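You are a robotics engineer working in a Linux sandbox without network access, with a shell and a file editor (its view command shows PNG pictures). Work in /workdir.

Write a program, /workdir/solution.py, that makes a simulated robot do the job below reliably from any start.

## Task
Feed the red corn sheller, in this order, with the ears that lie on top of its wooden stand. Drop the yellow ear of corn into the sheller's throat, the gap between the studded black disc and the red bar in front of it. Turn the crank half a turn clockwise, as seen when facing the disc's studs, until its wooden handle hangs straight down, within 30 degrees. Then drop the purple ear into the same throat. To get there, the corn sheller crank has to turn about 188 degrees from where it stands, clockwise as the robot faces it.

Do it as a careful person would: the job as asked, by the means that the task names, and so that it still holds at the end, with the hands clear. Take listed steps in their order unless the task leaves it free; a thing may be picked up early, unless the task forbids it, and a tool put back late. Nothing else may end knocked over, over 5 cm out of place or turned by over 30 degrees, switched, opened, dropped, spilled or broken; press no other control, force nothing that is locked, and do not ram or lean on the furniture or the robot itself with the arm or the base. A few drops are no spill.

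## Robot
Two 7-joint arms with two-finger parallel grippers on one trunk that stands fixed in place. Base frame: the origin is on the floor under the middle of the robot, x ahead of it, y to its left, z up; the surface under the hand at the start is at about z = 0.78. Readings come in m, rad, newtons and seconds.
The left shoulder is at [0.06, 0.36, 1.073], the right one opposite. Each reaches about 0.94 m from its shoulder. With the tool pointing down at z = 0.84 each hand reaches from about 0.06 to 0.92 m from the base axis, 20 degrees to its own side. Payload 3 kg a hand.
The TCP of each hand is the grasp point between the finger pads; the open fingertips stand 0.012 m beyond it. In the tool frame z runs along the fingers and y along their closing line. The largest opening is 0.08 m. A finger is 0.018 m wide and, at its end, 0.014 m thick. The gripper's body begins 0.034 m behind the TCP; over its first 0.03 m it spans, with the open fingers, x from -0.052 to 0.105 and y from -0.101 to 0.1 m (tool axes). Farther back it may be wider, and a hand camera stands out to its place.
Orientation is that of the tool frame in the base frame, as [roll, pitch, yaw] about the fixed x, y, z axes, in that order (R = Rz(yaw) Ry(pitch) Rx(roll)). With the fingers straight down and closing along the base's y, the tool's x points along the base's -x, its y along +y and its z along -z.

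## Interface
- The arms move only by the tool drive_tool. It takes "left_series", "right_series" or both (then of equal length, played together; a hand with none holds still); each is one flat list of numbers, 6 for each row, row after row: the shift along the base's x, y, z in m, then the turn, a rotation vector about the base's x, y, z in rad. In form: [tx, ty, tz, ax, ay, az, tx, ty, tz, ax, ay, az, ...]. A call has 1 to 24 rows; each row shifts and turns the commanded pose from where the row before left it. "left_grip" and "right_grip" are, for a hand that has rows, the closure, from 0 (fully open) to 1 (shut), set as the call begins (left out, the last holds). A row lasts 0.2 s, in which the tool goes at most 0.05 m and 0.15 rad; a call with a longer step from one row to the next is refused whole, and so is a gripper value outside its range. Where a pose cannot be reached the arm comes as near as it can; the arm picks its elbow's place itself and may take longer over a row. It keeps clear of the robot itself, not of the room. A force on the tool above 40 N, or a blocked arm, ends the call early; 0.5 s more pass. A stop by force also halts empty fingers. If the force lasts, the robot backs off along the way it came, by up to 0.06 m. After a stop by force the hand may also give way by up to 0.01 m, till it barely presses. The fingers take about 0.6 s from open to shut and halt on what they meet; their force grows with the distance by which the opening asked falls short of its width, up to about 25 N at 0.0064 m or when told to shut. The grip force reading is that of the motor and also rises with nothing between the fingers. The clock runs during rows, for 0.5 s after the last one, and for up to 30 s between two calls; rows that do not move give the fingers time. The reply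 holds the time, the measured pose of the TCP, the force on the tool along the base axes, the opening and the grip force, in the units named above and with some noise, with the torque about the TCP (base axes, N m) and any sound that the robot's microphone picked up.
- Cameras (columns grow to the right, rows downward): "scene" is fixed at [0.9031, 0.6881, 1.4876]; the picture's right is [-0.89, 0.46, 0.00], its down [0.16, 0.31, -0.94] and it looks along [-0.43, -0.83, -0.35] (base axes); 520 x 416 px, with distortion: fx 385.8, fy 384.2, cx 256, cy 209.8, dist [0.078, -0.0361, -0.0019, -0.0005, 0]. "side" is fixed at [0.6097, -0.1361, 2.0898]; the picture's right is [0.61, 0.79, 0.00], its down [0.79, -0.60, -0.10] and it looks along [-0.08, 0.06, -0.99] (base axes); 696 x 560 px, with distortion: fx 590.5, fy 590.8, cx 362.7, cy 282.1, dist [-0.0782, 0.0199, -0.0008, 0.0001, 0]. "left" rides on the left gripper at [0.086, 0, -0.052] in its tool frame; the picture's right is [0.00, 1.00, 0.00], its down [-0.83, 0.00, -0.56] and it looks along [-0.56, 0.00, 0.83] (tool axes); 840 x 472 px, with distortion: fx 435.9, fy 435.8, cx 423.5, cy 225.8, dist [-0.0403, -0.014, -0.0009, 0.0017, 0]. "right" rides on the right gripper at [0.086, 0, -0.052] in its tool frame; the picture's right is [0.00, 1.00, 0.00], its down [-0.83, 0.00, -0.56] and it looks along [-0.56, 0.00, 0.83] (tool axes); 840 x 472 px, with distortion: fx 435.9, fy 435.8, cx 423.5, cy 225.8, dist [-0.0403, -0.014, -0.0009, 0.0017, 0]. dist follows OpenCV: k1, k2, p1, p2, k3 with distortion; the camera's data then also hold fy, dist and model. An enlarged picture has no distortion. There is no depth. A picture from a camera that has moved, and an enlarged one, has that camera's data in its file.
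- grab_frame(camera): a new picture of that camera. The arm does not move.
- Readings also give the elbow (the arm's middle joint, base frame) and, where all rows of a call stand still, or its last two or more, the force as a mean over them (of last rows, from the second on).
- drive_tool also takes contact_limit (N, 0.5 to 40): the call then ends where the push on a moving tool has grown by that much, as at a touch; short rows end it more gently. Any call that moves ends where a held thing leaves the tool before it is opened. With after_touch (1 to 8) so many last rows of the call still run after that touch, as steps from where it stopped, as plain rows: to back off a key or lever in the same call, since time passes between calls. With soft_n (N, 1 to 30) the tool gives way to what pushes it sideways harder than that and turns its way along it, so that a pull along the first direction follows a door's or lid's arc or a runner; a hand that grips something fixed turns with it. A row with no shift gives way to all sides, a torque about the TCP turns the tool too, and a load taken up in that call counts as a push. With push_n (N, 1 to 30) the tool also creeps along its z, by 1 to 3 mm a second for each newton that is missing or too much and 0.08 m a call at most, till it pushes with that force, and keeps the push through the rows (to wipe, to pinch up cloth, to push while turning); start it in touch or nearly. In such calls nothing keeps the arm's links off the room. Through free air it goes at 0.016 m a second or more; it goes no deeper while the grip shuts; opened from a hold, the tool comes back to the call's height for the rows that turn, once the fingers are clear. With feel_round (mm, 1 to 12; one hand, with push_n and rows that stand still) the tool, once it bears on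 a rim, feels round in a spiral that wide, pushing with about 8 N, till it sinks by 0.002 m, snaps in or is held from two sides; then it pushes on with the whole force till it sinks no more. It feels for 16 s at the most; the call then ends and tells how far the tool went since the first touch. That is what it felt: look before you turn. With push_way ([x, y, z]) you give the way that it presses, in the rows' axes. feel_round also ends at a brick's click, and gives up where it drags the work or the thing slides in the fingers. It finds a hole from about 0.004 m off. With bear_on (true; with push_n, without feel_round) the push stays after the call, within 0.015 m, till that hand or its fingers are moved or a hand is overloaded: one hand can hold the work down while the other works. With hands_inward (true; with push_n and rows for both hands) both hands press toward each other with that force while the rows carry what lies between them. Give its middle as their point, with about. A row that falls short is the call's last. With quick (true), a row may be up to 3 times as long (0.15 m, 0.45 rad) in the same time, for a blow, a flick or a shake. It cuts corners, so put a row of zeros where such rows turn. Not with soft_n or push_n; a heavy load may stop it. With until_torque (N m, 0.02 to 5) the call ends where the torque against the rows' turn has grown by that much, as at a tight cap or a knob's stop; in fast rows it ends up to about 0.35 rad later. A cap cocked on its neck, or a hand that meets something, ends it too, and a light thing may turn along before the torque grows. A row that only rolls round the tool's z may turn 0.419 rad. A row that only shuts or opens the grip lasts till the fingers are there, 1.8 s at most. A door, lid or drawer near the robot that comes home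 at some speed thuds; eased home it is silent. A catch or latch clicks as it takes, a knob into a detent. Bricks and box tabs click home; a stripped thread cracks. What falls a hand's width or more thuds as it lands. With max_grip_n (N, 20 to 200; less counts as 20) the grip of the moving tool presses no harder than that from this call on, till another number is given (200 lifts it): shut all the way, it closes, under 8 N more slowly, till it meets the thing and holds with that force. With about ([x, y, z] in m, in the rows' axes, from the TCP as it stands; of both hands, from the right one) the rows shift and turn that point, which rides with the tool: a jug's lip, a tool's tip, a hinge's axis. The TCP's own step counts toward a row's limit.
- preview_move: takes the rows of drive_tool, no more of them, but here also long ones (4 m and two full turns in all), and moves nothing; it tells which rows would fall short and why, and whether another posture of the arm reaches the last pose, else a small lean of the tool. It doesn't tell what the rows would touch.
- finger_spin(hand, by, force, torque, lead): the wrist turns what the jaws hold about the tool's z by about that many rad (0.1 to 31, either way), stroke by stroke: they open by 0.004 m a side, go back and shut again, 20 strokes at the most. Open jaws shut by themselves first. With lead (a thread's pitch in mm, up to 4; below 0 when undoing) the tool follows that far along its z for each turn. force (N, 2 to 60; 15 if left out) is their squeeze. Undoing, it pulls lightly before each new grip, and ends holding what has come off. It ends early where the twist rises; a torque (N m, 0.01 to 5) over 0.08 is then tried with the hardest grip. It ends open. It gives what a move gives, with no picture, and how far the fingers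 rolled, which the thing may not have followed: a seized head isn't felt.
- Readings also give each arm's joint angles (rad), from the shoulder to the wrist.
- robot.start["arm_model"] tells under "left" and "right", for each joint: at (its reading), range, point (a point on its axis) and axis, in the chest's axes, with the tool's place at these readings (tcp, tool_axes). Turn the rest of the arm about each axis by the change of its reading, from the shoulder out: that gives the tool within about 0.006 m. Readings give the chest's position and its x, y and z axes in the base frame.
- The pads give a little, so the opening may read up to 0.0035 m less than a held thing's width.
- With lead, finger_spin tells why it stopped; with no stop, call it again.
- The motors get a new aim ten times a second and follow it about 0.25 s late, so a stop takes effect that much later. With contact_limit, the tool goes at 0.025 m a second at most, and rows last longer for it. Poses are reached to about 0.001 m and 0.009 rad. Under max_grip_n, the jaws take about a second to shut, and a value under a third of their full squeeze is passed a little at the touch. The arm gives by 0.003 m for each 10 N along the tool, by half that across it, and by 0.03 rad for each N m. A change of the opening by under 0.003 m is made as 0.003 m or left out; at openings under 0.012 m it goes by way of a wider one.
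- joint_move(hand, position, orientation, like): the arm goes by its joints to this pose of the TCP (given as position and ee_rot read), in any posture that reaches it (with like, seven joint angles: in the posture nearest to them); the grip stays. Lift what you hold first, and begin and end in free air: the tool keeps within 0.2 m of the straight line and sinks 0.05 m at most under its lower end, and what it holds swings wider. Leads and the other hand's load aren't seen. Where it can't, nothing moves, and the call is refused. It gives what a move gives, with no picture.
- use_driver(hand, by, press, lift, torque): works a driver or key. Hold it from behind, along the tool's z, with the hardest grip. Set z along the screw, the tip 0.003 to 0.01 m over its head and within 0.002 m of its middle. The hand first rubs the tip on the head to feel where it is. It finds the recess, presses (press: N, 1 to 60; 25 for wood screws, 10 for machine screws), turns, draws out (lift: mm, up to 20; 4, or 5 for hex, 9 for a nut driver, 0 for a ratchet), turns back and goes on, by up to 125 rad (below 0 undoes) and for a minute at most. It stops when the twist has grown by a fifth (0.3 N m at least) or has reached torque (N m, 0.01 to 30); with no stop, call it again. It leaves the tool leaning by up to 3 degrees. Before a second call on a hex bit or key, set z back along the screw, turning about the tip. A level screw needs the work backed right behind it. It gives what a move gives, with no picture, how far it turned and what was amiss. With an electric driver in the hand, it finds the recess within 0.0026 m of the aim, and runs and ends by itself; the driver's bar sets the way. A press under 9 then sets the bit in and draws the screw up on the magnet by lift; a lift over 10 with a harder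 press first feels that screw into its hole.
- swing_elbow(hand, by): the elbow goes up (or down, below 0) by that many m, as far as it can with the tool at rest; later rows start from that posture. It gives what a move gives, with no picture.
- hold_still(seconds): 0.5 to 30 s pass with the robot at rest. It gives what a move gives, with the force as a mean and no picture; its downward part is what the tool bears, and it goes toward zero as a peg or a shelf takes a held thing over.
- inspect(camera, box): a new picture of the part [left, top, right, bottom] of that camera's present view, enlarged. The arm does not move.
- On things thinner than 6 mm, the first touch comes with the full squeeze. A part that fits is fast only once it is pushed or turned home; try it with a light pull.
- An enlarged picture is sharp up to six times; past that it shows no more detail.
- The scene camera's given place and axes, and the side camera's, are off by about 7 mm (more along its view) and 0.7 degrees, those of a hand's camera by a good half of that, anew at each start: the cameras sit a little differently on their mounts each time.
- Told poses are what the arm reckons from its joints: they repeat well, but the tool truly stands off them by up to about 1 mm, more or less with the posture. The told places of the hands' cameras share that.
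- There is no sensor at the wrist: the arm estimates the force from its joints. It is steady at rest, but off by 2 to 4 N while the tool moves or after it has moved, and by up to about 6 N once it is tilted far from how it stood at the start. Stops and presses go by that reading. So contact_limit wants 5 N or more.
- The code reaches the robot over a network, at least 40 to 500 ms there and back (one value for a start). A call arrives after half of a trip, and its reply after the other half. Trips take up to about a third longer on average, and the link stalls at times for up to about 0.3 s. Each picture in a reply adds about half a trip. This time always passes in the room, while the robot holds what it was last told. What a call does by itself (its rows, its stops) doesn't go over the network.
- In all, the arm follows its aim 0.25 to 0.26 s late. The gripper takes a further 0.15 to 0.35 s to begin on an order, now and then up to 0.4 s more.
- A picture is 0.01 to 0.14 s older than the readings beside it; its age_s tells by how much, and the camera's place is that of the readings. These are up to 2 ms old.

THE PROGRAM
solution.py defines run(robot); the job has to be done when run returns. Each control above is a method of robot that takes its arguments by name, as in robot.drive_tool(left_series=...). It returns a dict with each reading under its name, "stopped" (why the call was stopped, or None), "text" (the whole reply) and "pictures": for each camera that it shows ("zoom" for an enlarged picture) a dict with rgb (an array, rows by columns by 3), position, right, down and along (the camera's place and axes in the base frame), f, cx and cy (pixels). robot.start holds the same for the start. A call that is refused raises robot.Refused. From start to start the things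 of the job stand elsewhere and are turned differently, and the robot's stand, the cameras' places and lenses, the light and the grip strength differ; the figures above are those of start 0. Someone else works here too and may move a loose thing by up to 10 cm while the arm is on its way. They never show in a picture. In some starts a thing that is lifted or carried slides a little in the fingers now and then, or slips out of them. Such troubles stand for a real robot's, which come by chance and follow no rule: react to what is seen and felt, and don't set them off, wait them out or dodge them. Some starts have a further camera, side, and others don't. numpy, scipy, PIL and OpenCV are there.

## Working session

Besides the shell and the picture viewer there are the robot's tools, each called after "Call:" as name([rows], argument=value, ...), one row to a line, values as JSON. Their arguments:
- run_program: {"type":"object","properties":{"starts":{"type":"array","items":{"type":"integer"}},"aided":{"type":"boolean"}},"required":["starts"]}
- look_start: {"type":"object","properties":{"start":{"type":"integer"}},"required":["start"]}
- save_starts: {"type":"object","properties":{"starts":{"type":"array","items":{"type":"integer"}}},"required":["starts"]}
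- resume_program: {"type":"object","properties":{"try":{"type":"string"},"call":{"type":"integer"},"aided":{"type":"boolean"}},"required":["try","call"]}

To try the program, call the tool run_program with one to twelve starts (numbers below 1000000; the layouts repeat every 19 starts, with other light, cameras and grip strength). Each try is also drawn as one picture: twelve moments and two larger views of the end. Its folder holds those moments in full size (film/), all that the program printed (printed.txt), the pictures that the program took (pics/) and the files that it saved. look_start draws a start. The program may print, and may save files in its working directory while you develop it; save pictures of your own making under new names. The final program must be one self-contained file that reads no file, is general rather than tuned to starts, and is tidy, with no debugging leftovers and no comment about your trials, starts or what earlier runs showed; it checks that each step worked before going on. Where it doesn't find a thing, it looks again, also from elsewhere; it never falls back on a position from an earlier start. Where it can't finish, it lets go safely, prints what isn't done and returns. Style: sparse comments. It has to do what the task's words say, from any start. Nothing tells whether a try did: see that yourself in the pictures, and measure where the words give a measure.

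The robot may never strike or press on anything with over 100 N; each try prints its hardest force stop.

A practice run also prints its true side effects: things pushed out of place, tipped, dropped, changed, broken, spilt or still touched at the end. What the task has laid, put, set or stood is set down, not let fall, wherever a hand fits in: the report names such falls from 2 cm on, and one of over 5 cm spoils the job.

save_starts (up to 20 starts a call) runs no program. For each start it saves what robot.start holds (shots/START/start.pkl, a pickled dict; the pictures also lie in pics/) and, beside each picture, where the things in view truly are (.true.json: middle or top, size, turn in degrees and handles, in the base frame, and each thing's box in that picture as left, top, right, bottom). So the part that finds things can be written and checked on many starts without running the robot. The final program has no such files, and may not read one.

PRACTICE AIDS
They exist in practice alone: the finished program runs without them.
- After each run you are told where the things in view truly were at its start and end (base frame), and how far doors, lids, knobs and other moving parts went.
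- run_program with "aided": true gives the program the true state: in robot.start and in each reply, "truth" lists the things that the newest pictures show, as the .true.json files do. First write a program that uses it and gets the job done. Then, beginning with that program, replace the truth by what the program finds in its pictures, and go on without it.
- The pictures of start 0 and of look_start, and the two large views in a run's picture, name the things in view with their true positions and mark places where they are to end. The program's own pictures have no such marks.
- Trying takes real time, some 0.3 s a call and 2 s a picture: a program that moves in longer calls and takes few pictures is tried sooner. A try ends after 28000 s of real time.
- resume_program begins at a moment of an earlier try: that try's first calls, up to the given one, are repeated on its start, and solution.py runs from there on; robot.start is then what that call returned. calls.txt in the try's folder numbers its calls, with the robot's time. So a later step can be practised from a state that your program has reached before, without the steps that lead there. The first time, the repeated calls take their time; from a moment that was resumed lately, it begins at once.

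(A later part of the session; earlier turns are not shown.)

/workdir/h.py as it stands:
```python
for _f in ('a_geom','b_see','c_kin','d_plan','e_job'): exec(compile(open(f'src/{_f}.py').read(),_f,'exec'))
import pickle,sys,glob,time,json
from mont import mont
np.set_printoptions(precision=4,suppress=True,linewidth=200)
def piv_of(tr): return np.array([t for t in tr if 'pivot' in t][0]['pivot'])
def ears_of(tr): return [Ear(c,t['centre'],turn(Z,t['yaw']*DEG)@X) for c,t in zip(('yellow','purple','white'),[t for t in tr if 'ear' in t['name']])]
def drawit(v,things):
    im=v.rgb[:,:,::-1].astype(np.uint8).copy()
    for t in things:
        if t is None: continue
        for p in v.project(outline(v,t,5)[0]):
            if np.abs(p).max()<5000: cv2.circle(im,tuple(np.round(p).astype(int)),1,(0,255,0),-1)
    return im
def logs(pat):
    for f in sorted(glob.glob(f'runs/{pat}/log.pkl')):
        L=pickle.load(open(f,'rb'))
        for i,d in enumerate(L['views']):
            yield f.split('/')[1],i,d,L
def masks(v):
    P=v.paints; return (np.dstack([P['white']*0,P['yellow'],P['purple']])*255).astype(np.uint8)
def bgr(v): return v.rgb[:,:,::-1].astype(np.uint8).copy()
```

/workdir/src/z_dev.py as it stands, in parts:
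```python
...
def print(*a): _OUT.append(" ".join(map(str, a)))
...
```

```bash
cd /workdir && cat > fresh.py <<'EOF'
import random,glob,re,sys
used={int(re.search(r'start(\d+)',d).group(1)) for d in glob.glob('runs/*_start*')}
out=[]
for m in map(int,sys.argv[1:]):
    while True:
        s=random.randrange(100,52000)*19+m
        if s not in used: out.append(s); break
print(out)
EOF
python3 fresh.py 4 15 16 17 9 10 6 11 0 1 2 3
```

```text
[237561, 469733, 400821, 40962, 574341, 896430, 355705, 623838, 864329, 592554, 684040, 540249]
```

Call:
run_program(starts=[237561,469733,400821,40962,574341,896430,355705,623838,864329,592554,684040,540249])

```text
start 237561: the program ran to its end; ended at 174 s after 95 calls; force stops 0; side effects: none; picture: runs/017_start237561/film.png
truly, at the start (base frame, m): dried corn ear middle [0.462, -0.057, 0.799], turned -74.0 degrees; corn sheller's throat top [0.625, -0.08, 0.985], turned 0.0 degrees; corn sheller crank middle [0.691, -0.077, 1.022], turned to 172.0 degrees (shut 0.0, open 360.0); dried corn ear middle [0.534, 0.271, 0.799], turned -176.0 degrees
truly, at the end (base frame, m): dried corn ear middle [0.631, -0.074, 1.008], turned -89.0 degrees; corn sheller's throat top [0.625, -0.08, 0.985], turned 0.0 degrees; corn sheller crank middle [0.691, -0.08, 0.978], turned to 359.2 degrees (shut 0.0, open 360.0); dried corn ear middle [0.605, -0.08, 1.036], turned -87.0 degrees
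truly, parts that move: corn sheller crank turns from 0 (shut) to 360 (open) degrees: 172 at the start, 171.9 to 359.2 on the way, 359.2 at the end
Both ears are in the throat and the crank's handle hangs down.
cpu 14 feeds 2 turns 2 stops 0

start 469733: the program ran to its end; ended at 209 s after 95 calls; force stops 0; side effects: none; picture: runs/017_start469733/film.png
truly, at the start (base frame, m): dried corn ear middle [0.451, -0.029, 0.799], turned -83.0 degrees; corn sheller's throat top [0.625, -0.08, 0.985], turned 0.0 degrees; corn sheller crank middle [0.691, -0.077, 1.022], turned to 172.0 degrees (shut 0.0, open 360.0); dried corn ear middle [0.523, 0.224, 0.799], turned -176.0 degrees
truly, at the end (base frame, m): dried corn ear middle [0.631, -0.076, 1.008], turned -89.0 degrees; corn sheller's throat top [0.625, -0.08, 0.985], turned 0.0 degrees; corn sheller crank middle [0.691, -0.081, 0.978], turned to 358.7 degrees (shut 0.0, open 360.0); dried corn ear middle [0.605, -0.077, 1.039], turned -87.0 degrees
truly, parts that move: corn sheller crank turns from 0 (shut) to 360 (open) degrees: 172 at the start, 171.8 to 358.7 on the way, 358.7 at the end
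Both ears are in the throat and the crank's handle hangs down.
cpu 14 feeds 2 turns 2 stops 0

start 400821: the program ran to its end; ended at 176 s after 95 calls; force stops 0; side effects: none; picture: runs/017_start400821/film.png
truly, at the start (base frame, m): dried corn ear middle [0.434, -0.124, 0.799], turned -127.0 degrees; corn sheller's throat top [0.625, -0.18, 0.985], turned 0.0 degrees; corn sheller crank middle [0.691, -0.177, 1.022], turned to 172.0 degrees (shut 0.0, open 360.0); dried corn ear middle [0.553, 0.171, 0.799], turned -157.0 degrees
truly, at the end (base frame, m): dried corn ear middle [0.631, -0.181, 1.008], turned -89.0 degrees; corn sheller's throat top [0.625, -0.18, 0.985], turned 0.0 degrees; corn sheller crank middle [0.691, -0.18, 0.978], turned to 359.6 degrees (shut 0.0, open 360.0); dried corn ear middle [0.605, -0.188, 1.036], turned 93.0 degrees
truly, parts that move: corn sheller crank turns from 0 (shut) to 360 (open) degrees: 172 at the start, 171.5 to 359.7 on the way, 359.6 at the end
Both ears are in the throat and the crank's handle hangs down.
cpu 14 feeds 2 turns 2 stops 0

start 40962: the program ran to its end; ended at 178 s after 95 calls; force stops 0; side effects: none; picture: runs/017_start40962/film.png
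truly, at the start (base frame, m): dried corn ear middle [0.429, -0.031, 0.799], turned -94.0 degrees; corn sheller's throat top [0.575, -0.08, 0.985], turned 0.0 degrees; corn sheller crank middle [0.641, -0.077, 1.022], turned to 172.0 degrees (shut 0.0, open 360.0); dried corn ear middle [0.534, 0.15, 0.799], turned 28.0 degrees
truly, at the end (base frame, m): dried corn ear middle [0.581, -0.079, 1.008], turned -89.0 degrees; corn sheller's throat top [0.575, -0.08, 0.985], turned 0.0 degrees; corn sheller crank middle [0.641, -0.081, 0.978], turned to 357.4 degrees (shut 0.0, open 360.0); dried corn ear middle [0.555, -0.081, 1.037], turned 93.0 degrees
truly, parts that move: corn sheller crank turns from 0 (shut) to 360 (open) degrees: 172 at the start, 172 to 357.4 on the way, 357.4 at the end
Both ears are in the throat and the crank's handle hangs down.
cpu 14 feeds 2 turns 2 stops 0

start 574341: the program ran to its end; ended at 192 s after 95 calls; force stops 0; side effects: none; picture: runs/017_start574341/film.png
truly, at the start (base frame, m): dried corn ear middle [0.366, -0.081, 0.799], turned -48.0 degrees; corn sheller's throat top [0.575, -0.13, 0.985], turned 0.0 degrees; corn sheller crank middle [0.641, -0.127, 1.022], turned to 172.0 degrees (shut 0.0, open 360.0); dried corn ear middle [0.38, 0.156, 0.799], turned 168.0 degrees
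truly, at the end (base frame, m): dried corn ear middle [0.581, -0.134, 1.008], turned -89.0 degrees; corn sheller's throat top [0.575, -0.13, 0.985], turned 0.0 degrees; corn sheller crank middle [0.641, -0.13, 0.978], turned to 359.4 degrees (shut 0.0, open 360.0); dried corn ear middle [0.555, -0.136, 1.037], turned 93.0 degrees
truly, parts that move: corn sheller crank turns from 0 (shut) to 360 (open) degrees: 172 at the start, 171.9 to 359.4 on the way, 359.4 at the end
Both ears are in the throat and the crank's handle hangs down.
cpu 14 feeds 2 turns 2 stops 0

start 896430: the program ran to its end; ended at 184 s after 96 calls; force stops 0; side effects: none; picture: runs/017_start896430/film.png
truly, at the start (base frame, m): dried corn ear middle [0.332, -0.036, 0.799], turned -7.0 degrees; corn sheller's throat top [0.575, -0.13, 0.985], turned 0.0 degrees; corn sheller crank middle [0.641, -0.127, 1.022], turned to 172.0 degrees (shut 0.0, open 360.0); dried corn ear middle [0.4, 0.139, 0.799], turned -131.0 degrees
truly, at the end (base frame, m): dried corn ear middle [0.581, -0.133, 1.008], turned -89.0 degrees; corn sheller's throat top [0.575, -0.13, 0.985], turned 0.0 degrees; corn sheller crank middle [0.641, -0.13, 0.978], turned to 360.5 degrees (shut 0.0, open 360.0); dried corn ear middle [0.555, -0.134, 1.037], turned 93.0 degrees
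truly, parts that move: corn sheller crank turns from 0 (shut) to 360 (open) degrees: 172 at the start, 171.9 to 360.7 on the way, 360.5 at the end
Both ears are in the throat and the crank's handle hangs down.
cpu 14 feeds 2 turns 2 stops 0

start 355705: the program ran to its end; ended at 176 s after 95 calls; force stops 0; side effects: none; picture: runs/017_start355705/film.png
truly, at the start (base frame, m): dried corn ear middle [0.406, -0.079, 0.799], turned -65.0 degrees; corn sheller's throat top [0.625, -0.13, 0.985], turned 0.0 degrees; corn sheller crank middle [0.691, -0.127, 1.022], turned to 172.0 degrees (shut 0.0, open 360.0); dried corn ear middle [0.454, 0.184, 0.799], turned -143.0 degrees
truly, at the end (base frame, m): dried corn ear middle [0.631, -0.123, 1.008], turned -89.0 degrees; corn sheller's throat top [0.625, -0.13, 0.985], turned 0.0 degrees; corn sheller crank middle [0.691, -0.131, 0.978], turned to 357.2 degrees (shut 0.0, open 360.0); dried corn ear middle [0.605, -0.131, 1.036], turned -87.0 degrees
truly, parts that move: corn sheller crank turns from 0 (shut) to 360 (open) degrees: 172 at the start, 172 to 357.2 on the way, 357.2 at the end
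Both ears are in the throat and the crank's handle hangs down.
cpu 14 feeds 2 turns 2 stops 0

start 623838: the program ran to its end; ended at 202 s after 95 calls; force stops 0; side effects: none; picture: runs/017_start623838/film.png
truly, at the start (base frame, m): dried corn ear middle [0.459, -0.044, 0.799], turned 80.0 degrees; corn sheller's throat top [0.625, -0.13, 0.985], turned 0.0 degrees; corn sheller crank middle [0.691, -0.127, 1.022], turned to 172.0 degrees (shut 0.0, open 360.0); dried corn ear middle [0.509, 0.118, 0.799], turned 129.0 degrees
truly, at the end (base frame, m): dried corn ear middle [0.631, -0.131, 1.008], turned 89.0 degrees; corn sheller's throat top [0.625, -0.13, 0.985], turned 0.0 degrees; corn sheller crank middle [0.691, -0.13, 0.978], turned to 360.5 degrees (shut 0.0, open 360.0); dried corn ear middle [0.605, -0.127, 1.036], turned 87.0 degrees
truly, parts that move: corn sheller crank turns from 0 (shut) to 360 (open) degrees: 172 at the start, 172 to 360.5 on the way, 360.5 at the end
Both ears are in the throat and the crank's handle hangs down.
cpu 14 feeds 2 turns 2 stops 0

start 864329: the program ran to its end; ended at 173 s after 95 calls; force stops 0; side effects: none; picture: runs/017_start864329/film.png
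truly, at the start (base frame, m): dried corn ear middle [0.331, -0.137, 0.799], turned 54.0 degrees; corn sheller's throat top [0.575, -0.18, 0.985], turned 0.0 degrees; corn sheller crank middle [0.641, -0.177, 1.022], turned to 172.0 degrees (shut 0.0, open 360.0); dried corn ear middle [0.468, 0.068, 0.799], turned -54.0 degrees
truly, at the end (base frame, m): dried corn ear middle [0.581, -0.184, 1.008], turned 89.0 degrees; corn sheller's throat top [0.575, -0.18, 0.985], turned 0.0 degrees; corn sheller crank middle [0.641, -0.181, 0.978], turned to 357.0 degrees (shut 0.0, open 360.0); dried corn ear middle [0.554, -0.175, 1.037], turned -95.0 degrees
truly, parts that move: corn sheller crank turns from 0 (shut) to 360 (open) degrees: 172 at the start, 171.8 to 357 on the way, 357 at the end
Both ears are in the throat and the crank's handle hangs down.
cpu 14 feeds 2 turns 2 stops 0

start 592554: the program ran to its end; ended at 171 s after 95 calls; force stops 0; side effects: none; picture: runs/017_start592554/film.png
truly, at the start (base frame, m): dried corn ear middle [0.369, 0.005, 0.799], turned -1.0 degrees; corn sheller's throat top [0.575, -0.08, 0.985], turned 0.0 degrees; corn sheller crank middle [0.641, -0.077, 1.022], turned to 172.0 degrees (shut 0.0, open 360.0); dried corn ear middle [0.455, 0.24, 0.799], turned 82.0 degrees
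truly, at the end (base frame, m): dried corn ear middle [0.58, -0.079, 1.008], turned -89.0 degrees; corn sheller's throat top [0.575, -0.08, 0.985], turned 0.0 degrees; corn sheller crank middle [0.641, -0.08, 0.978], turned to 359.6 degrees (shut 0.0, open 360.0); dried corn ear middle [0.555, -0.093, 1.036], turned 93.0 degrees
truly, parts that move: corn sheller crank turns from 0 (shut) to 360 (open) degrees: 172 at the start, 171.9 to 359.7 on the way, 359.6 at the end
Both ears are in the throat and the crank's handle hangs down.
cpu 14 feeds 2 turns 2 stops 0

start 684040: the program ran to its end; ended at 182 s after 95 calls; force stops 0; side effects: none; picture: runs/017_start684040/film.png
truly, at the start (base frame, m): dried corn ear middle [0.333, -0.041, 0.799], turned -90.0 degrees; corn sheller's throat top [0.575, -0.13, 0.985], turned 0.0 degrees; corn sheller crank middle [0.641, -0.127, 1.022], turned to 172.0 degrees (shut 0.0, open 360.0); dried corn ear middle [0.436, 0.253, 0.799], turned 145.0 degrees
truly, at the end (base frame, m): dried corn ear middle [0.581, -0.129, 1.008], turned -89.0 degrees; corn sheller's throat top [0.575, -0.13, 0.985], turned 0.0 degrees; corn sheller crank middle [0.641, -0.13, 0.978], turned to 359.1 degrees (shut 0.0, open 360.0); dried corn ear middle [0.555, -0.139, 1.036], turned 93.0 degrees
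truly, parts that move: corn sheller crank turns from 0 (shut) to 360 (open) degrees: 172 at the start, 172 to 359.2 on the way, 359.1 at the end
Both ears are in the throat and the crank's handle hangs down.
cpu 15 feeds 2 turns 2 stops 0

start 540249: the program ran to its end; ended at 204 s after 95 calls; force stops 0; side effects: none; picture: runs/017_start540249/film.png
truly, at the start (base frame, m): dried corn ear middle [0.338, -0.092, 0.799], turned -95.0 degrees; corn sheller's throat top [0.575, -0.13, 0.985], turned 0.0 degrees; corn sheller crank middle [0.641, -0.127, 1.022], turned to 172.0 degrees (shut 0.0, open 360.0); dried corn ear middle [0.429, 0.11, 0.799], turned 174.0 degrees
truly, at the end (base frame, m): dried corn ear middle [0.581, -0.128, 1.008], turned -89.0 degrees; corn sheller's throat top [0.575, -0.13, 0.985], turned 0.0 degrees; corn sheller crank middle [0.641, -0.13, 0.978], turned to 358.9 degrees (shut 0.0, open 360.0); dried corn ear middle [0.555, -0.138, 1.036], turned 94.0 degrees
truly, parts that move: corn sheller crank turns from 0 (shut) to 360 (open) degrees: 172 at the start, 172 to 359 on the way, 358.9 at the end
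Both ears are in the throat and the crank's handle hangs down.
cpu 14 feeds 2 turns 2 stops 0
```

```bash
cd /workdir && for d in runs/017_start*; do echo == $d; sed -n '/find_ear/,/turn_crank/p' $d/trace.txt | grep -E ' arc |read_crank' | sed -n '7,12p' | sed -E 's/,z\[.*\]\) w/ w/' | cut -c1-130; done
```

```text
== runs/017_start237561
      arc right t=82.2 P([ 0.195 -0.131 -0.075] w=0.0267 F=[ 2.1  1.3 -1.1]  
      arc right t=84.2 P([ 0.195 -0.13  -0.071] w=0.0267 F=[2. 3. 3.]  
      arc right t=87.0 P([ 0.195 -0.052 -0.138] w=0.0267 F=[ 4.3 -0.3  6. ]  
  read_crank -> None 165.0
      arc right t=108.3 P([ 0.195 -0.041 -0.143] w=0.0269 F=[-1.3  1.2  0.7]  
      arc right t=109.9 P([ 0.194 -0.003 -0.148] w=0.0269 F=[-2.1 -2.2  2.2]  
== runs/017_start355705
      arc right t=81.6 P([ 0.194 -0.133 -0.071] w=0.0268 F=[ 0.1 -0.5  6. ]  
      arc right t=83.6 P([ 0.194 -0.131 -0.071] w=0.0266 F=[-2.7  1.3  3. ]  
      arc right t=86.4 P([ 0.195 -0.055 -0.137] w=0.0266 F=[-3.1 -4.5  7.9]  
  read_crank -> None 159.9
      arc right t=107.6 P([ 0.195 -0.053 -0.139] w=0.0268 F=[0.  2.2 1.9]  
      arc right t=109.4 P([ 0.195 -0.007 -0.149] w=0.0268 F=[-7.2 -7.5  3.3]  
== runs/017_start400821
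      arc right t=83.5 P([ 0.194 -0.131 -0.075] w=0.0268 F=[ 0.4 -1.  -2.7]  
      arc right t=85.5 P([ 0.194 -0.131 -0.072] w=0.0266 F=[-0.4 -2.2  0.7]  
      arc right t=88.2 P([ 0.194 -0.05  -0.139] w=0.0266 F=[4.1 0.  2.5]  
  read_crank -> None 166.1
      arc right t=108.8 P([ 0.194 -0.036 -0.144] w=0.0268 F=[0.6 1.4 0.9]  
      arc right t=110.1 P([ 0.195 -0.001 -0.149] w=0.0268 F=[-0.4  0.3  0.5]  
== runs/017_start40962
      arc right t=81.3 P([ 0.194 -0.135 -0.072] w=0.027 F=[-0.5 -0.5  4.9]  
      arc right t=83.3 P([ 0.195 -0.131 -0.072] w=0.0266 F=[1.3 6.2 6.4]  
      arc right t=86.1 P([ 0.194 -0.056 -0.138] w=0.0266 F=[-6.  -3.8  8.1]  
  read_crank -> None 159.6
      arc right t=107.4 P([ 0.195 -0.053 -0.14 ] w=0.027 F=[-3.   5.   0.3]  
      arc right t=109.3 P([ 0.195 -0.007 -0.15 ] w=0.027 F=[-8.2 -6.5  3.1]  
== runs/017_start469733
      arc right t=97.3 P([ 0.195 -0.133 -0.073] w=0.0268 F=[0.1 1.2 6.2]  
      arc right t=99.6 P([ 0.195 -0.131 -0.073] w=0.0266 F=[-2.  -0.9  1.7]  
      arc right t=102.7 P([ 0.195 -0.055 -0.14 ] w=0.0266 F=[-1.  -4.1  6.1]  
  read_crank -> None 159.6
      arc right t=127.1 P([ 0.195 -0.053 -0.14 ] w=0.0268 F=[-3.5 -1.6 -0.9]  
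      arc right t=129.1 P([ 0.195 -0.005 -0.149] w=0.0268 F=[-4.3 -6.  -0.2]  
== runs/017_start540249
      arc right t=97.6 P([ 0.195 -0.133 -0.073] w=0.0269 F=[-0.8 -1.6 -1.2]  
      arc right t=99.9 P([ 0.195 -0.131 -0.07 ] w=0.0269 F=[-1.   3.8  3.3]  
      arc right t=102.9 P([ 0.195 -0.052 -0.138] w=0.0269 F=[ 0.2 -0.2  6.5]  
  read_crank -> None 164.8
      arc right t=128.0 P([ 0.195 -0.041 -0.143] w=0.0269 F=[-2.1  0.5  2.7]  
      arc right t=129.7 P([ 0.195 -0.003 -0.149] w=0.0269 F=[-1.1 -3.2  1.4]  
== runs/017_start574341
      arc right t=91.6 P([ 0.194 -0.132 -0.072] w=0.0269 F=[-1.3 -4.3  7.2]  
      arc right t=93.7 P([ 0.194 -0.13  -0.073] w=0.0265 F=[ 1.3 -0.2  0.8]  
      arc right t=96.7 P([ 0.195 -0.052 -0.139] w=0.0265 F=[-1.  -4.8  4.7]  
  read_crank -> None 166.8
      arc right t=119.4 P([ 0.195 -0.035 -0.145] w=0.0269 F=[-0.1 -2.1  0.6]  
      arc right t=120.9 P([ 0.195 -0.002 -0.149] w=0.0269 F=[ 0.5 -1.6 -0.1]  
== runs/017_start592554
      arc right t=82.5 P([ 0.195 -0.132 -0.074] w=0.0267 F=[-1.7 -1.6 -0.9]  
      arc right t=84.4 P([ 0.195 -0.131 -0.072] w=0.0267 F=[-4.4  0.  -0.5]  
      arc right t=87.2 P([ 0.195 -0.051 -0.139] w=0.0267 F=[-0.8 -3.3  2.1]  
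  read_crank -> None 165.3
      arc right t=107.5 P([ 0.195 -0.039 -0.144] w=0.0267 F=[-1.1 -0.8 -0.1]  
      arc right t=108.9 P([ 0.195 -0.002 -0.148] w=0.0267 F=[-3.8 -2.8  0.7]  
== runs/017_start623838
      arc right t=99.9 P([ 0.195 -0.132 -0.074] w=0.0268 F=[-1.6  0.2  2.1]  
      arc right t=102.2 P([ 0.194 -0.131 -0.073] w=0.0266 F=[-7.8 -6.   0.6]  
      arc right t=105.2 P([ 0.194 -0.052 -0.141] w=0.0266 F=[ 2.8 -1.9  2.1]  
  read_crank -> None 166.0
      arc right t=128.9 P([ 0.195 -0.038 -0.144] w=0.0268 F=[-1.2 -0.1  0.5]  
      arc right t=130.6 P([ 0.195 -0.002 -0.149] w=0.0268 F=[-5.6 -2.4  1.1]  
== runs/017_start684040
      arc right t=84.7 P([ 0.195 -0.133 -0.074] w=0.0268 F=[-0.6 -1.7 -0.1]  
      arc right t=86.7 P([ 0.195 -0.13  -0.07 ] w=0.0267 F=[0.7 6.  4.6]  
      arc right t=89.6 P([ 0.195 -0.051 -0.137] w=0.0267 F=[-1.   0.6 10.1]  
  read_crank -> None 164.8
      arc right t=111.7 P([ 0.195 -0.041 -0.144] w=0.0269 F=[-1.2  1.2  2.5]  
      arc right t=113.2 P([ 0.195 -0.001 -0.149] w=0.0268 F=[-0.5 -1.9  1.1]  
== runs/017_start864329
      arc right t=81.7 P([ 0.195 -0.133 -0.072] w=0.0266 F=[-2.1 -0.6  7.3]  
      arc right t=83.8 P([ 0.195 -0.131 -0.071] w=0.0266 F=[1.  2.  1.8]  
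      arc right t=86.5 P([ 0.195 -0.055 -0.138] w=0.0266 F=[-6.1 -6.1 10.3]  
  read_crank -> None 159.6
      arc right t=107.9 P([ 0.195 -0.053 -0.14 ] w=0.0269 F=[-2.4  1.9  0.1]  
      arc right t=109.7 P([ 0.195 -0.007 -0.149] w=0.0266 F=[-6.3 -8.9  1.3]  
== runs/017_start896430
      arc right t=87.7 P([ 0.195 -0.134 -0.074] w=0.0267 F=[ 1.  -5.7  0.6]  
      arc right t=89.7 P([ 0.194 -0.132 -0.074] w=0.0267 F=[ 0.  -1.7 -0.5]  
      arc right t=92.6 P([ 0.195 -0.053 -0.143] w=0.0267 F=[ 1.4 -6.7 -0.5]  
  read_crank -> None 166.8
      arc right t=114.1 P([ 0.195 -0.036 -0.146] w=0.0267 F=[-0.6 -1.4  0.1]  
      arc right t=115.6 P([ 0.196 -0.001 -0.15 ] w=0.0267 F=[-1.8 -0.7  0.2]  
```

```bash
cd /workdir && cat src/b_see.py
```

```text
# ---------------------------------------------------------------- pictures

class View:
    """One picture. Its mount is the camera's small offset and twist from its told place."""

    def __init__(self, camera, picture, mount):
        self.camera, self.mount = camera, mount
        self.rgb = np.asarray(picture["rgb"], np.float32)
        self.height, self.width = self.rgb.shape[:2]
        self.told_eye = np.array(picture["position"], float)
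        self.told_axes = np.array([picture[k] for k in ("right", "down", "along")], float)
        self.focal = np.array([picture["f"], picture.get("fy") or picture["f"]], float)
        self.middle = np.array([picture["cx"], picture["cy"]], float)
        self.filled_paints = {}
        self.dist = np.zeros(5) if picture.get("dist") is None else np.array(picture["dist"], float)

    @property
    def eye(self):
        return self.told_eye + self.mount[:3] @ self.told_axes

    @property
    def axes(self):
        return turn(self.mount[3:], 1) @ self.told_axes

    def project(self, points):
        local = (points - self.eye) @ self.axes.T
        x, y = (local[:, :2] / np.maximum(local[:, 2:], 1e-3)).T
        k1, k2, p1, p2, k3 = self.dist
        r2 = np.minimum(x * x + y * y, 1.5)
        gain = 1 + r2 * (k1 + r2 * (k2 + r2 * k3)) + 2 * np.clip(p1 * y + p2 * x, -0.02, 0.02)
        return np.column_stack([x * gain + p2 * r2, y * gain + p1 * r2]) * self.focal + self.middle

    def rays(self, pixels):
        flat = cv2.undistortPoints(((pixels - self.middle) / self.focal).reshape(-1, 1, 2), np.eye(3), self.dist)
        return unit(np.column_stack([flat[:, 0], np.ones(len(flat))]) @ self.axes)

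    def holds(self, pixels, margin=2):
        u, v = pixels.T
        return (u >= margin) & (v >= margin) & (u < self.width - 1 - margin) & (v < self.height - 1 - margin)

    def shows(self, pixels, margin=2):
        """Inside the picture and clear of a hand camera's own open fingers."""
        seen = self.holds(pixels, margin)
        if self.camera in SIDES:
            x, y = ((pixels - self.middle) / self.focal).T
            seen &= (y < 0.25) | (np.abs(x) < 0.3)
        return seen

    def first_hit(self, pixels, solids):
        """Index of the solid that each pixel shows (-1 for none), and its distance."""
        if len(pixels) == 0 or not solids:
            return np.full(len(pixels), -1), np.full(len(pixels), np.inf)
        rays, eye = self.rays(pixels), self.eye
        depth = np.array([s.hit(eye, rays) for s in solids])
        nearest = depth.min(axis=0)
        return np.where(np.isfinite(nearest), depth.argmin(axis=0), -1), nearest

    def sees(self, points, solids):
        pixels = self.project(points)
        seen = self.shows(pixels)
        seen[seen] = self.first_hit(pixels[seen], solids)[1] > np.linalg.norm(points[seen] - self.eye, axis=1)
        return seen

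    def votes(self, paint, points, solids=()):
        """From -1 to 1, whether each point has that paint; 0 where it is hidden."""
        seen = self.sees(points, solids)
        return np.where(seen, 2 * sample(self.paints[paint], self.project(points)) - 1, 0), seen

    def filled(self, ear):
        """The ear's paint, with the holes closed that glints and cracks leave at its distance."""
        gap = 0.006 * self.focal[0] / max(np.linalg.norm(ear.centre - self.eye) - 0.03, 0.05)
        key = ear.paint, 4 * int(gap / 4) + 1
        if key not in self.filled_paints:
            paint = cv2.morphologyEx(self.paints[ear.paint], cv2.MORPH_OPEN, disc(key[1] // 5 | 1))
            self.filled_paints[key] = cv2.morphologyEx(paint, cv2.MORPH_CLOSE, disc(key[1]))
        return self.filled_paints[key]

    def paints(self):
        """From 0 to 1 for each pixel and paint, by colour ratios taken against the stand's wood."""
        r, g, b = np.log(cv2.GaussianBlur(self.rgb, (0, 0), 1.3) + 4).transpose(2, 0, 1)
        blue, green, light = b - g + 0.52, g - r + 0.39, r - 5.0
        wood = (np.abs(blue) < 0.2) & (np.abs(green) < 0.15) & (light > -0.7)
        if wood.mean() > 0.05:
            blue, green, light = (c - np.median(c[wood]) for c in (blue, green, light))
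        hue = 1.4 * green - blue  # nearly the same in sun and shade

        def all_of(*margins):
            soft = np.clip(0.5 + np.min(margins, axis=0) / 0.1, 0, 1)
            return cv2.morphologyEx(soft, cv2.MORPH_CLOSE, disc(5))

        return {
            "yellow": all_of(np.maximum(hue - 0.21, -blue - 0.55), 0.25 - blue, green + 0.65, light + 1.8),
            "purple": all_of(blue - 0.28 + 0.4 * np.clip(-0.8 - light, 0, 0.3), -hue - 0.17, green + 0.25, light + 2.3),
            "white": all_of(blue - 0.1, green - 0.13, light + 0.55),
            "wood": all_of(0.13 - np.abs(hue), 0.22 - np.abs(blue), light + 0.9),
            "red": all_of(-green - 0.42, -hue - 0.55),
        }


def disc(size):
    return cv2.getStructuringElement(cv2.MORPH_ELLIPSE, (size, size))


def sample(image, pixels):
    u = np.clip(pixels[..., 0], 0, image.shape[1] - 1.001)
    v = np.clip(pixels[..., 1], 0, image.shape[0] - 1.001)
    i, j = v.astype(int), u.astype(int)
    a, b = ((w % 1).reshape(w.shape + (1,) * (image.ndim - 2)) for w in (v, u))
    return ((image[i, j] * (1 - b) + image[i, j + 1] * b) * (1 - a)
            + (image[i + 1, j] * (1 - b) + image[i + 1, j + 1] * b) * a)


def outline(view, thing, spacing):
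    """Points on a convex thing's outline, and the outward direction of each in the picture."""
    corners = thing.corners()
    corners = corners[(corners - view.eye) @ view.axes[2] > 0.01]
    if len(corners) < 4:
        return np.zeros((0, 3)), np.zeros((0, 2))
    pixels = view.project(corners)
    ring = cv2.convexHull(pixels.astype(np.float32), returnPoints=False).ravel()
    after = np.roll(ring, -1)
    sides = pixels[after] - pixels[ring]
    ends = np.concatenate([[0], np.cumsum(np.linalg.norm(sides, axis=1))])
    place = np.interp(np.arange(spacing / 2, ends[-1] - 1e-6, spacing), ends, np.arange(len(ends)))
    k, part = place.astype(int), (place % 1)[:, None]
    return corners[ring[k]] * (1 - part) + corners[after[k]] * part, unit(sides[k, ::-1] * (1, -1))


def across(view, points, normals, edges):
    return ((view.project(points) - edges) * normals).sum(axis=1)


def robust_step(misfit, values, expected, spread, scale):
    """A reweighted Gauss-Newton step on pixel misfits, with a prior on the values."""
    now = misfit(values)
    jac = np.column_stack([(misfit(values + d) - now) / 1e-5 for d in 1e-5 * np.eye(len(values))])
    weighted = jac.T / (1 + (now / scale) ** 2) / 9
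    return values - np.linalg.solve(weighted @ jac + np.diag(spread ** -2.0),
                                    weighted @ now + (values - expected) / spread ** 2)


class Plan:
    """A level grid over an area (its low and high corner), on which shapes are matched to what the pictures show."""

    def __init__(self, cell, area=WITHIN_REACH):
        self.cell = cell
        self.x, self.y = np.meshgrid(*(np.arange(low, high, cell) for low, high in zip(*area)), indexing="ij")

    def votes(self, views, paint, z, solids=()):
        points = np.column_stack([self.x.ravel(), self.y.ravel(), np.full(self.x.size, z)])
        votes, seen = np.sum([v.votes(paint, points, solids) for v in views], axis=0)
        return (votes / np.maximum(seen, 1)).reshape(self.x.shape), seen.reshape(self.x.shape)

    def patch(self, radius):
        n = int(radius / self.cell)
        return np.mgrid[-n:n + 1, -n:n + 1] * self.cell

    def peak(self, scores):
        at = np.unravel_index(scores.argmax(), scores.shape)
        return float(scores[at]), self.x[at], self.y[at]


def area_round(point, radius):
    return point[:2] - radius, point[:2] + radius


def correlate(image, shape):
    return cv2.filter2D(image.astype(np.float32), -1, shape.astype(np.float32), borderType=cv2.BORDER_CONSTANT)


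# ---------------------------------------------------------------- finding the sheller

def search_sheller(views):
    """The sheller's rough place and heading, from where all the pictures show red; or None."""
    plan = Plan(0.008)
    levels = np.arange(-0.21, 0.09, 0.024)
    maps = [plan.votes(views, "red", TABLE_GUESS + AXLE_HEIGHT + z) for z in levels]
    maps = [np.where(seen >= 2, votes * seen / len(views), -0.3) for votes, seen in maps]
    u, v = plan.patch(0.19)
    found = []
    for yaw in np.arange(-180, 180, 7.5) * DEG:
        red = [s for s in Sheller(np.zeros(3), yaw).body() if s.paint == "red"]
        total, size = 0, 0
        for z, votes in zip(levels, maps):
            points = np.column_stack([u.ravel(), v.ravel(), np.full(u.size, z)])
            gap = np.min([s.distance(points) for s in red], axis=0).reshape(u.shape)
            inside, around = gap < 0.004, (gap > 0.012) & (gap < 0.035)
            total = total + correlate(votes, inside - 0.4 * around * inside.sum() / around.sum())
            size += inside.sum()
        found.append(plan.peak(total / size) + (yaw,))
    score, x, y, yaw = max(found)
    return Sheller((x, y, TABLE_GUESS + AXLE_HEIGHT), yaw) if score > 0.1 else None


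def likeness(paint, rgb):
    """Falls by about 1 from a part with this paint to what lies behind it."""
    if paint == "black":
        return -np.log(rgb[..., 0] + 10) / 0.7
    return (rgb[..., 0] - rgb[..., 1]) / (rgb[..., 0] + rgb[..., 1] + 30) / (0.25 if paint == "red" else 0.1)


def part_edges(view, index, solids, reach):
    """Visible outline points of one part, each with the likeliest edge within reach (pixels) of it."""
    paint = solids[index].paint
    points, normals = outline(view, solids[index], 7)
    pixels = view.project(points)
    inner, _ = view.first_hit(pixels - 2.5 * normals, solids)
    outer, depth = view.first_hit(pixels + 2.5 * normals, solids)
    keep = view.shows(pixels, 6) & (inner == index) & (np.array([s.paint for s in solids] + [""])[outer] != paint)
    keep &= depth > np.linalg.norm(points - view.eye, axis=1) - 0.003
    points, normals, pixels = points[keep], normals[keep], pixels[keep]

    steps = np.arange(-reach - 3, reach + 4)
    strip = sample(view.rgb, pixels[:, None] + steps[:, None] * normals[:, None])
    like = likeness(paint, strip)
    contrast = np.clip(like[:, :-4] - like[:, 4:], 0, 1)
    slope = np.linalg.norm(strip[:, 3:-1] - strip[:, 1:-3], axis=2)
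    row, best = np.arange(len(points)), (contrast * np.sqrt(slope))[:, 1:-1].argmax(axis=1) + 1
    before, peak, after = (slope[row, best + k] for k in (-1, 0, 1))
    shift = steps[best + 2] + np.clip((after - before) / np.maximum(4 * peak - 2 * before - 2 * after, 1e-3), -1, 1)
    found = (contrast[row, best] > 0.35) & (peak > 10)
    return points[found], normals[found], (pixels + shift[:, None] * normals)[found], len(points)


def fit_sheller(views, sheller, mounts):
    """Fits the sheller's body to the pictures' edges and, with it, corrects the cameras' mounts in place.

    Returns the sheller and the share of its outline that lies on an edge."""
    def apply(values):
        for mount, fitted in zip(mounts.values(), values[4:].reshape(-1, 6)):
            mount[:] = fitted
        return Sheller(values[:3], values[3])

    def misfit(values):
        trial = apply(values)
        return np.concatenate([across(v, local @ trial.axes.T + trial.origin, n, e) for v, local, n, e in pairs])

    values = np.concatenate([sheller.origin, [sheller.yaw], *mounts.values()])
    expected = np.concatenate([values[:2], [TABLE_GUESS + AXLE_HEIGHT, sheller.yaw], np.zeros(6 * len(mounts))])
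    spread = np.concatenate([[0.05, 0.05, 0.006, 0.3]] + [
        np.repeat((0.003, 0.005) if camera in SIDES else (0.006, 0.01), 3) for camera in mounts])
    for reach in (12, 8, 5, 3, 3):  # pixels
        parts, pairs, sought = sheller.body(), [], 0
        for view, k in itertools.product(views, range(len(parts))):
            points, normals, edges, count = part_edges(view, k, parts, reach)
            pairs.append((view, (points - sheller.origin) @ sheller.axes, normals, edges))
            sought += count
        for scale in (reach / 2, reach / 4):
            values = robust_step(misfit, values, expected, spread, scale)
        sheller = apply(values)
    return sheller, (np.abs(misfit(values)) < 2).sum() / max(sought, 1)


def search_crank(views, sheller, others):
    """The crank angle at which the lever's and the handle's outlines lie on edges; or None."""
    def edges_at(trial, reach):
        solids = sheller.crank_parts(trial) + sheller.body() + others
        return [(view, *part_edges(view, k, solids, reach)) for view in views for k in range(len(CRANK))]

    def support(trial):
        found = edges_at(trial, 3)
        return sum((np.abs(across(*pair[:4])) < 2).sum() for pair in found) / (10 + sum(pair[4] for pair in found))

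    def misfit(values):
        spin = turn(sheller.axes[:, 0], values[0])
        return np.concatenate([across(v, (p - sheller.origin) @ spin.T + sheller.origin, n, e) for v, p, n, e, _ in pairs])

    angle = max(np.arange(-90, 270) * DEG, key=support)
    for reach in (5, 3):
        pairs = edges_at(angle, reach)
        angle += robust_step(misfit, np.zeros(1), np.zeros(1), np.array([0.05]), reach / 3)[0]
    return angle if support(angle) > 0.42 else None


def search_stand(views, sheller):
    """The area of the wooden top that the sheller stands on."""
    plan = Plan(0.008)
    votes, _ = plan.votes(views, "wood", sheller.table, sheller.body())
    _, labels = cv2.connectedComponents((cv2.blur(votes, (7, 7)) > 0.2).astype(np.uint8))
    near = labels[(labels > 0) & (np.hypot(plan.x - sheller.origin[0], plan.y - sheller.origin[1]) < 0.3)]
    if len(near) * plan.cell ** 2 < 0.08:
        return WITHIN_REACH
    cells = np.dstack([plan.x, plan.y])[labels == np.bincount(near).argmax()]
    return cells.min(axis=0) - 0.05, cells.max(axis=0) + 0.05


def search_bowl(views, sheller):
    """The foot of the kernel bowl, from its white inside; or None."""
    plan = Plan(0.003, area_round(sheller.origin, 0.3))
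    _, rim, radius = BOWL_PROFILE[-1]
    votes, _ = plan.votes(views, "white", sheller.table + rim, sheller.body())
    out = np.hypot(*plan.patch(radius + 0.025)) - radius + 0.002
    inside, around = (out < 0) & (out > -0.03), (out > 0) & (out < 0.02)
    score, x, y = plan.peak(correlate(votes, inside / inside.sum() - around / around.sum()))
    return np.array([x, y, sheller.table]) if score > 0.4 else None


# ---------------------------------------------------------------- finding the ears

def ear_outline(view, ear, solids, margin):
    """The part of an ear's outline that can be told from what is round it."""
    points, normals = outline(view, ear, 5)
    pixels = view.project(points)
    outer, depth = view.first_hit(pixels + margin * normals, solids)
    keep = view.shows(pixels) & (depth > np.linalg.norm(points - view.eye, axis=1) - 0.015)
    keep &= np.array([s.paint for s in solids] + [""])[outer] != ear.paint
    return points[keep], normals[keep]


def fit_ear(views, ear, solids, spread, axes=np.eye(3), expected=None):
    """Fits an ear to the border of its colour. spread: how far it may be shifted and turned about these axes."""
    expected = expected or ear

    def moved(points, values):
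        return (points - ear.centre) @ turn(axes @ values[3:], 1).T + ear.centre + axes @ values[:3]

    def misfit(values):
        return np.concatenate([across(v, moved(p, values), n, e) / size for v, p, n, e, size in pairs])

    for reach in (14, 12, 9, 6, 4, 3, 3):  # mm
        pairs = []
        for view in views:
            size = view.focal[0] * 0.001 / np.linalg.norm(ear.centre - view.eye)
            points, normals = ear_outline(view, ear, solids, 2 + 2 * size)
            steps = np.linspace(-1, 1, 41) * (reach * size + 2)
            spots = view.project(points)[:, None] + steps[:, None] * normals[:, None]
            border = np.cumsum(sample(view.filled(ear), spots) - 0.5, axis=1).argmax(axis=1)
            edges = spots[np.arange(len(points)), border] + (steps[1] - steps[0]) / 2 * normals
            pairs.append((view, points, normals, edges, max(size, 1)))
        prior = np.concatenate([(expected.centre - ear.centre) @ axes, np.cross(ear.axis, expected.axis) @ axes])
        values = robust_step(misfit, np.zeros(6), prior, np.array(spread), reach / 2)
        centre, tip = moved(np.array([ear.centre, ear.centre + ear.axis]), values)
        ear = Ear(ear.paint, centre, tip - centre)
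    return ear


def ear_match(views, ear, solids):
    """How well the ear's shape covers its colour (0 to 1), and the share of it that the best picture shows."""
    common = either = shown = 0
    for view in views:
        distance = np.linalg.norm(ear.centre - view.eye)
        if (ear.centre - view.eye) @ view.axes[2] < 0.03:
            continue
        hull = cv2.convexHull(view.project(ear.corners()).astype(np.float32))[:, 0]
        pad = 0.012 * view.focal[0] / distance
        low, high = np.maximum(hull.min(axis=0) - pad, -300), np.minimum(hull.max(axis=0) + pad, view.width + 300)
        if (high <= low).any():
            continue
        cell = (high - low).max() / 90
        inside = np.zeros((91, 91), np.uint8)
        cv2.fillConvexPoly(inside, np.round(16 * (hull - low) / cell).astype(np.int32), 1, shift=4)
        rows, columns = np.nonzero(cv2.distanceTransform(1 - inside, cv2.DIST_L2, 3) * cell < pad)
        inside, pixels = inside[rows, columns], np.column_stack([columns, rows]) * cell + low
        hit, depth = view.first_hit(pixels, solids)
        seen = view.shows(pixels) & (depth > distance - 0.02)
        seen &= np.array([s.paint for s in solids] + [""])[hit] != ear.paint
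        colour = sample(view.filled(ear), pixels[seen])
        common += (colour * inside[seen]).sum()
        either += np.maximum(colour, inside[seen]).sum()
        shown = max(shown, inside[seen].sum() / max(inside.sum(), 1))
    return common / max(either, 1), shown


LYING = (0.03, 0.03, 0.0005, 0.003, 0.003, 0.5)
FREE = (0.03, 0.03, 0.03, 0.4, 0.4, 0.4)
IN_HAND = (0.01, 0.001, 0.002, 0.003, 0.05, 0.01)


def ear_guesses(views, paint, area, z, solids):
    """Level ears, either way round, where a patch of their colour and size shows at the height z."""
    plan = Plan(0.004, area)
    votes, _ = plan.votes(views, paint, z, solids)
    u, v = plan.patch(0.1)
    headings = np.arange(0, 180, 10) * DEG
    scores = []
    for a in headings:
        out = np.maximum(np.abs(u * np.cos(a) + v * np.sin(a)) - 0.073, np.abs(v * np.cos(a) - u * np.sin(a)) - 0.018)
        inside, around = out < 0, (out > 0.006) & (out < 0.02)
        scores.append(correlate(votes, inside / inside.sum() - 0.8 * around / around.sum()))
    heading, scores = headings[np.argmax(scores, axis=0)], np.max(scores, axis=0)
    for _ in range(3):
        score, x, y = plan.peak(scores)
        if score < 0.6:
            break
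        axis = turn(Z, heading.flat[scores.argmax()]) @ X
        scores[np.hypot(plan.x - x, plan.y - y) < 0.06] = -1
        yield from (Ear(paint, (x, y, z), way) for way in (axis, -axis))


def search_ear(views, paint, area, heights, solids, spread):
    """The ear of this colour in the area at about one of the heights, and how well it matches; or None and 0."""
    found = [(None, 0)]
    for z in heights:
        for guess in ear_guesses(views, paint, area, z, solids):
            ear = fit_ear(views, guess, solids, spread)
            match, shown = ear_match(views, ear, solids)
            match -= 0.15 * (1 - shown)
            if shown > 0.45 and match > 0.6:
                found.append((ear, match))
    return max(found, key=lambda pair: pair[1])
```

```bash
cd /workdir && cat t22.py && python3 t22.py 'runs/017*' ; python3 fresh.py 5 7 8 12 13 14 18 4 15 17 11 16; python3 fresh.py 0 1 2 3 5 6 7 8 9 10 12 13
```

```text
from h import *
import re
for f in sorted(glob.glob(f'runs/{sys.argv[1]}/trace.txt')):
    s=int(re.search(r'start(\d+)',f).group(1)); l=[x for x in open(f) if x.startswith('survey')][0]
    V=[np.array(x.split(),float) for x in re.findall(r'\[([-0-9. ]+)\]',l)]
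    tr=max((json.load(open(g))['things'] for g in glob.glob(f'shots/{s%19}/pics/*.true.json')),key=len); E=ears_of(tr)
    print(s,s%19,np.round(V[0]-piv_of(tr),3),[round(float(np.linalg.norm(V[0]+c-e.centre)),3) for c,e in zip(V[1::2],E)],np.array(re.findall(r'\[([-0-9. ]+)\]',[x for x in open(f) if 'search_bowl' in x][0])[0].split(),float)[:2]-V[0][:2])
[486424, 302373, 140589, 34687, 909125, 642917, 768625, 197167, 23366, 548566, 926565, 292806]
[957581, 131348, 533066, 266402, 578935, 51743, 727555, 366290, 670424, 460646, 103942, 828356]
```

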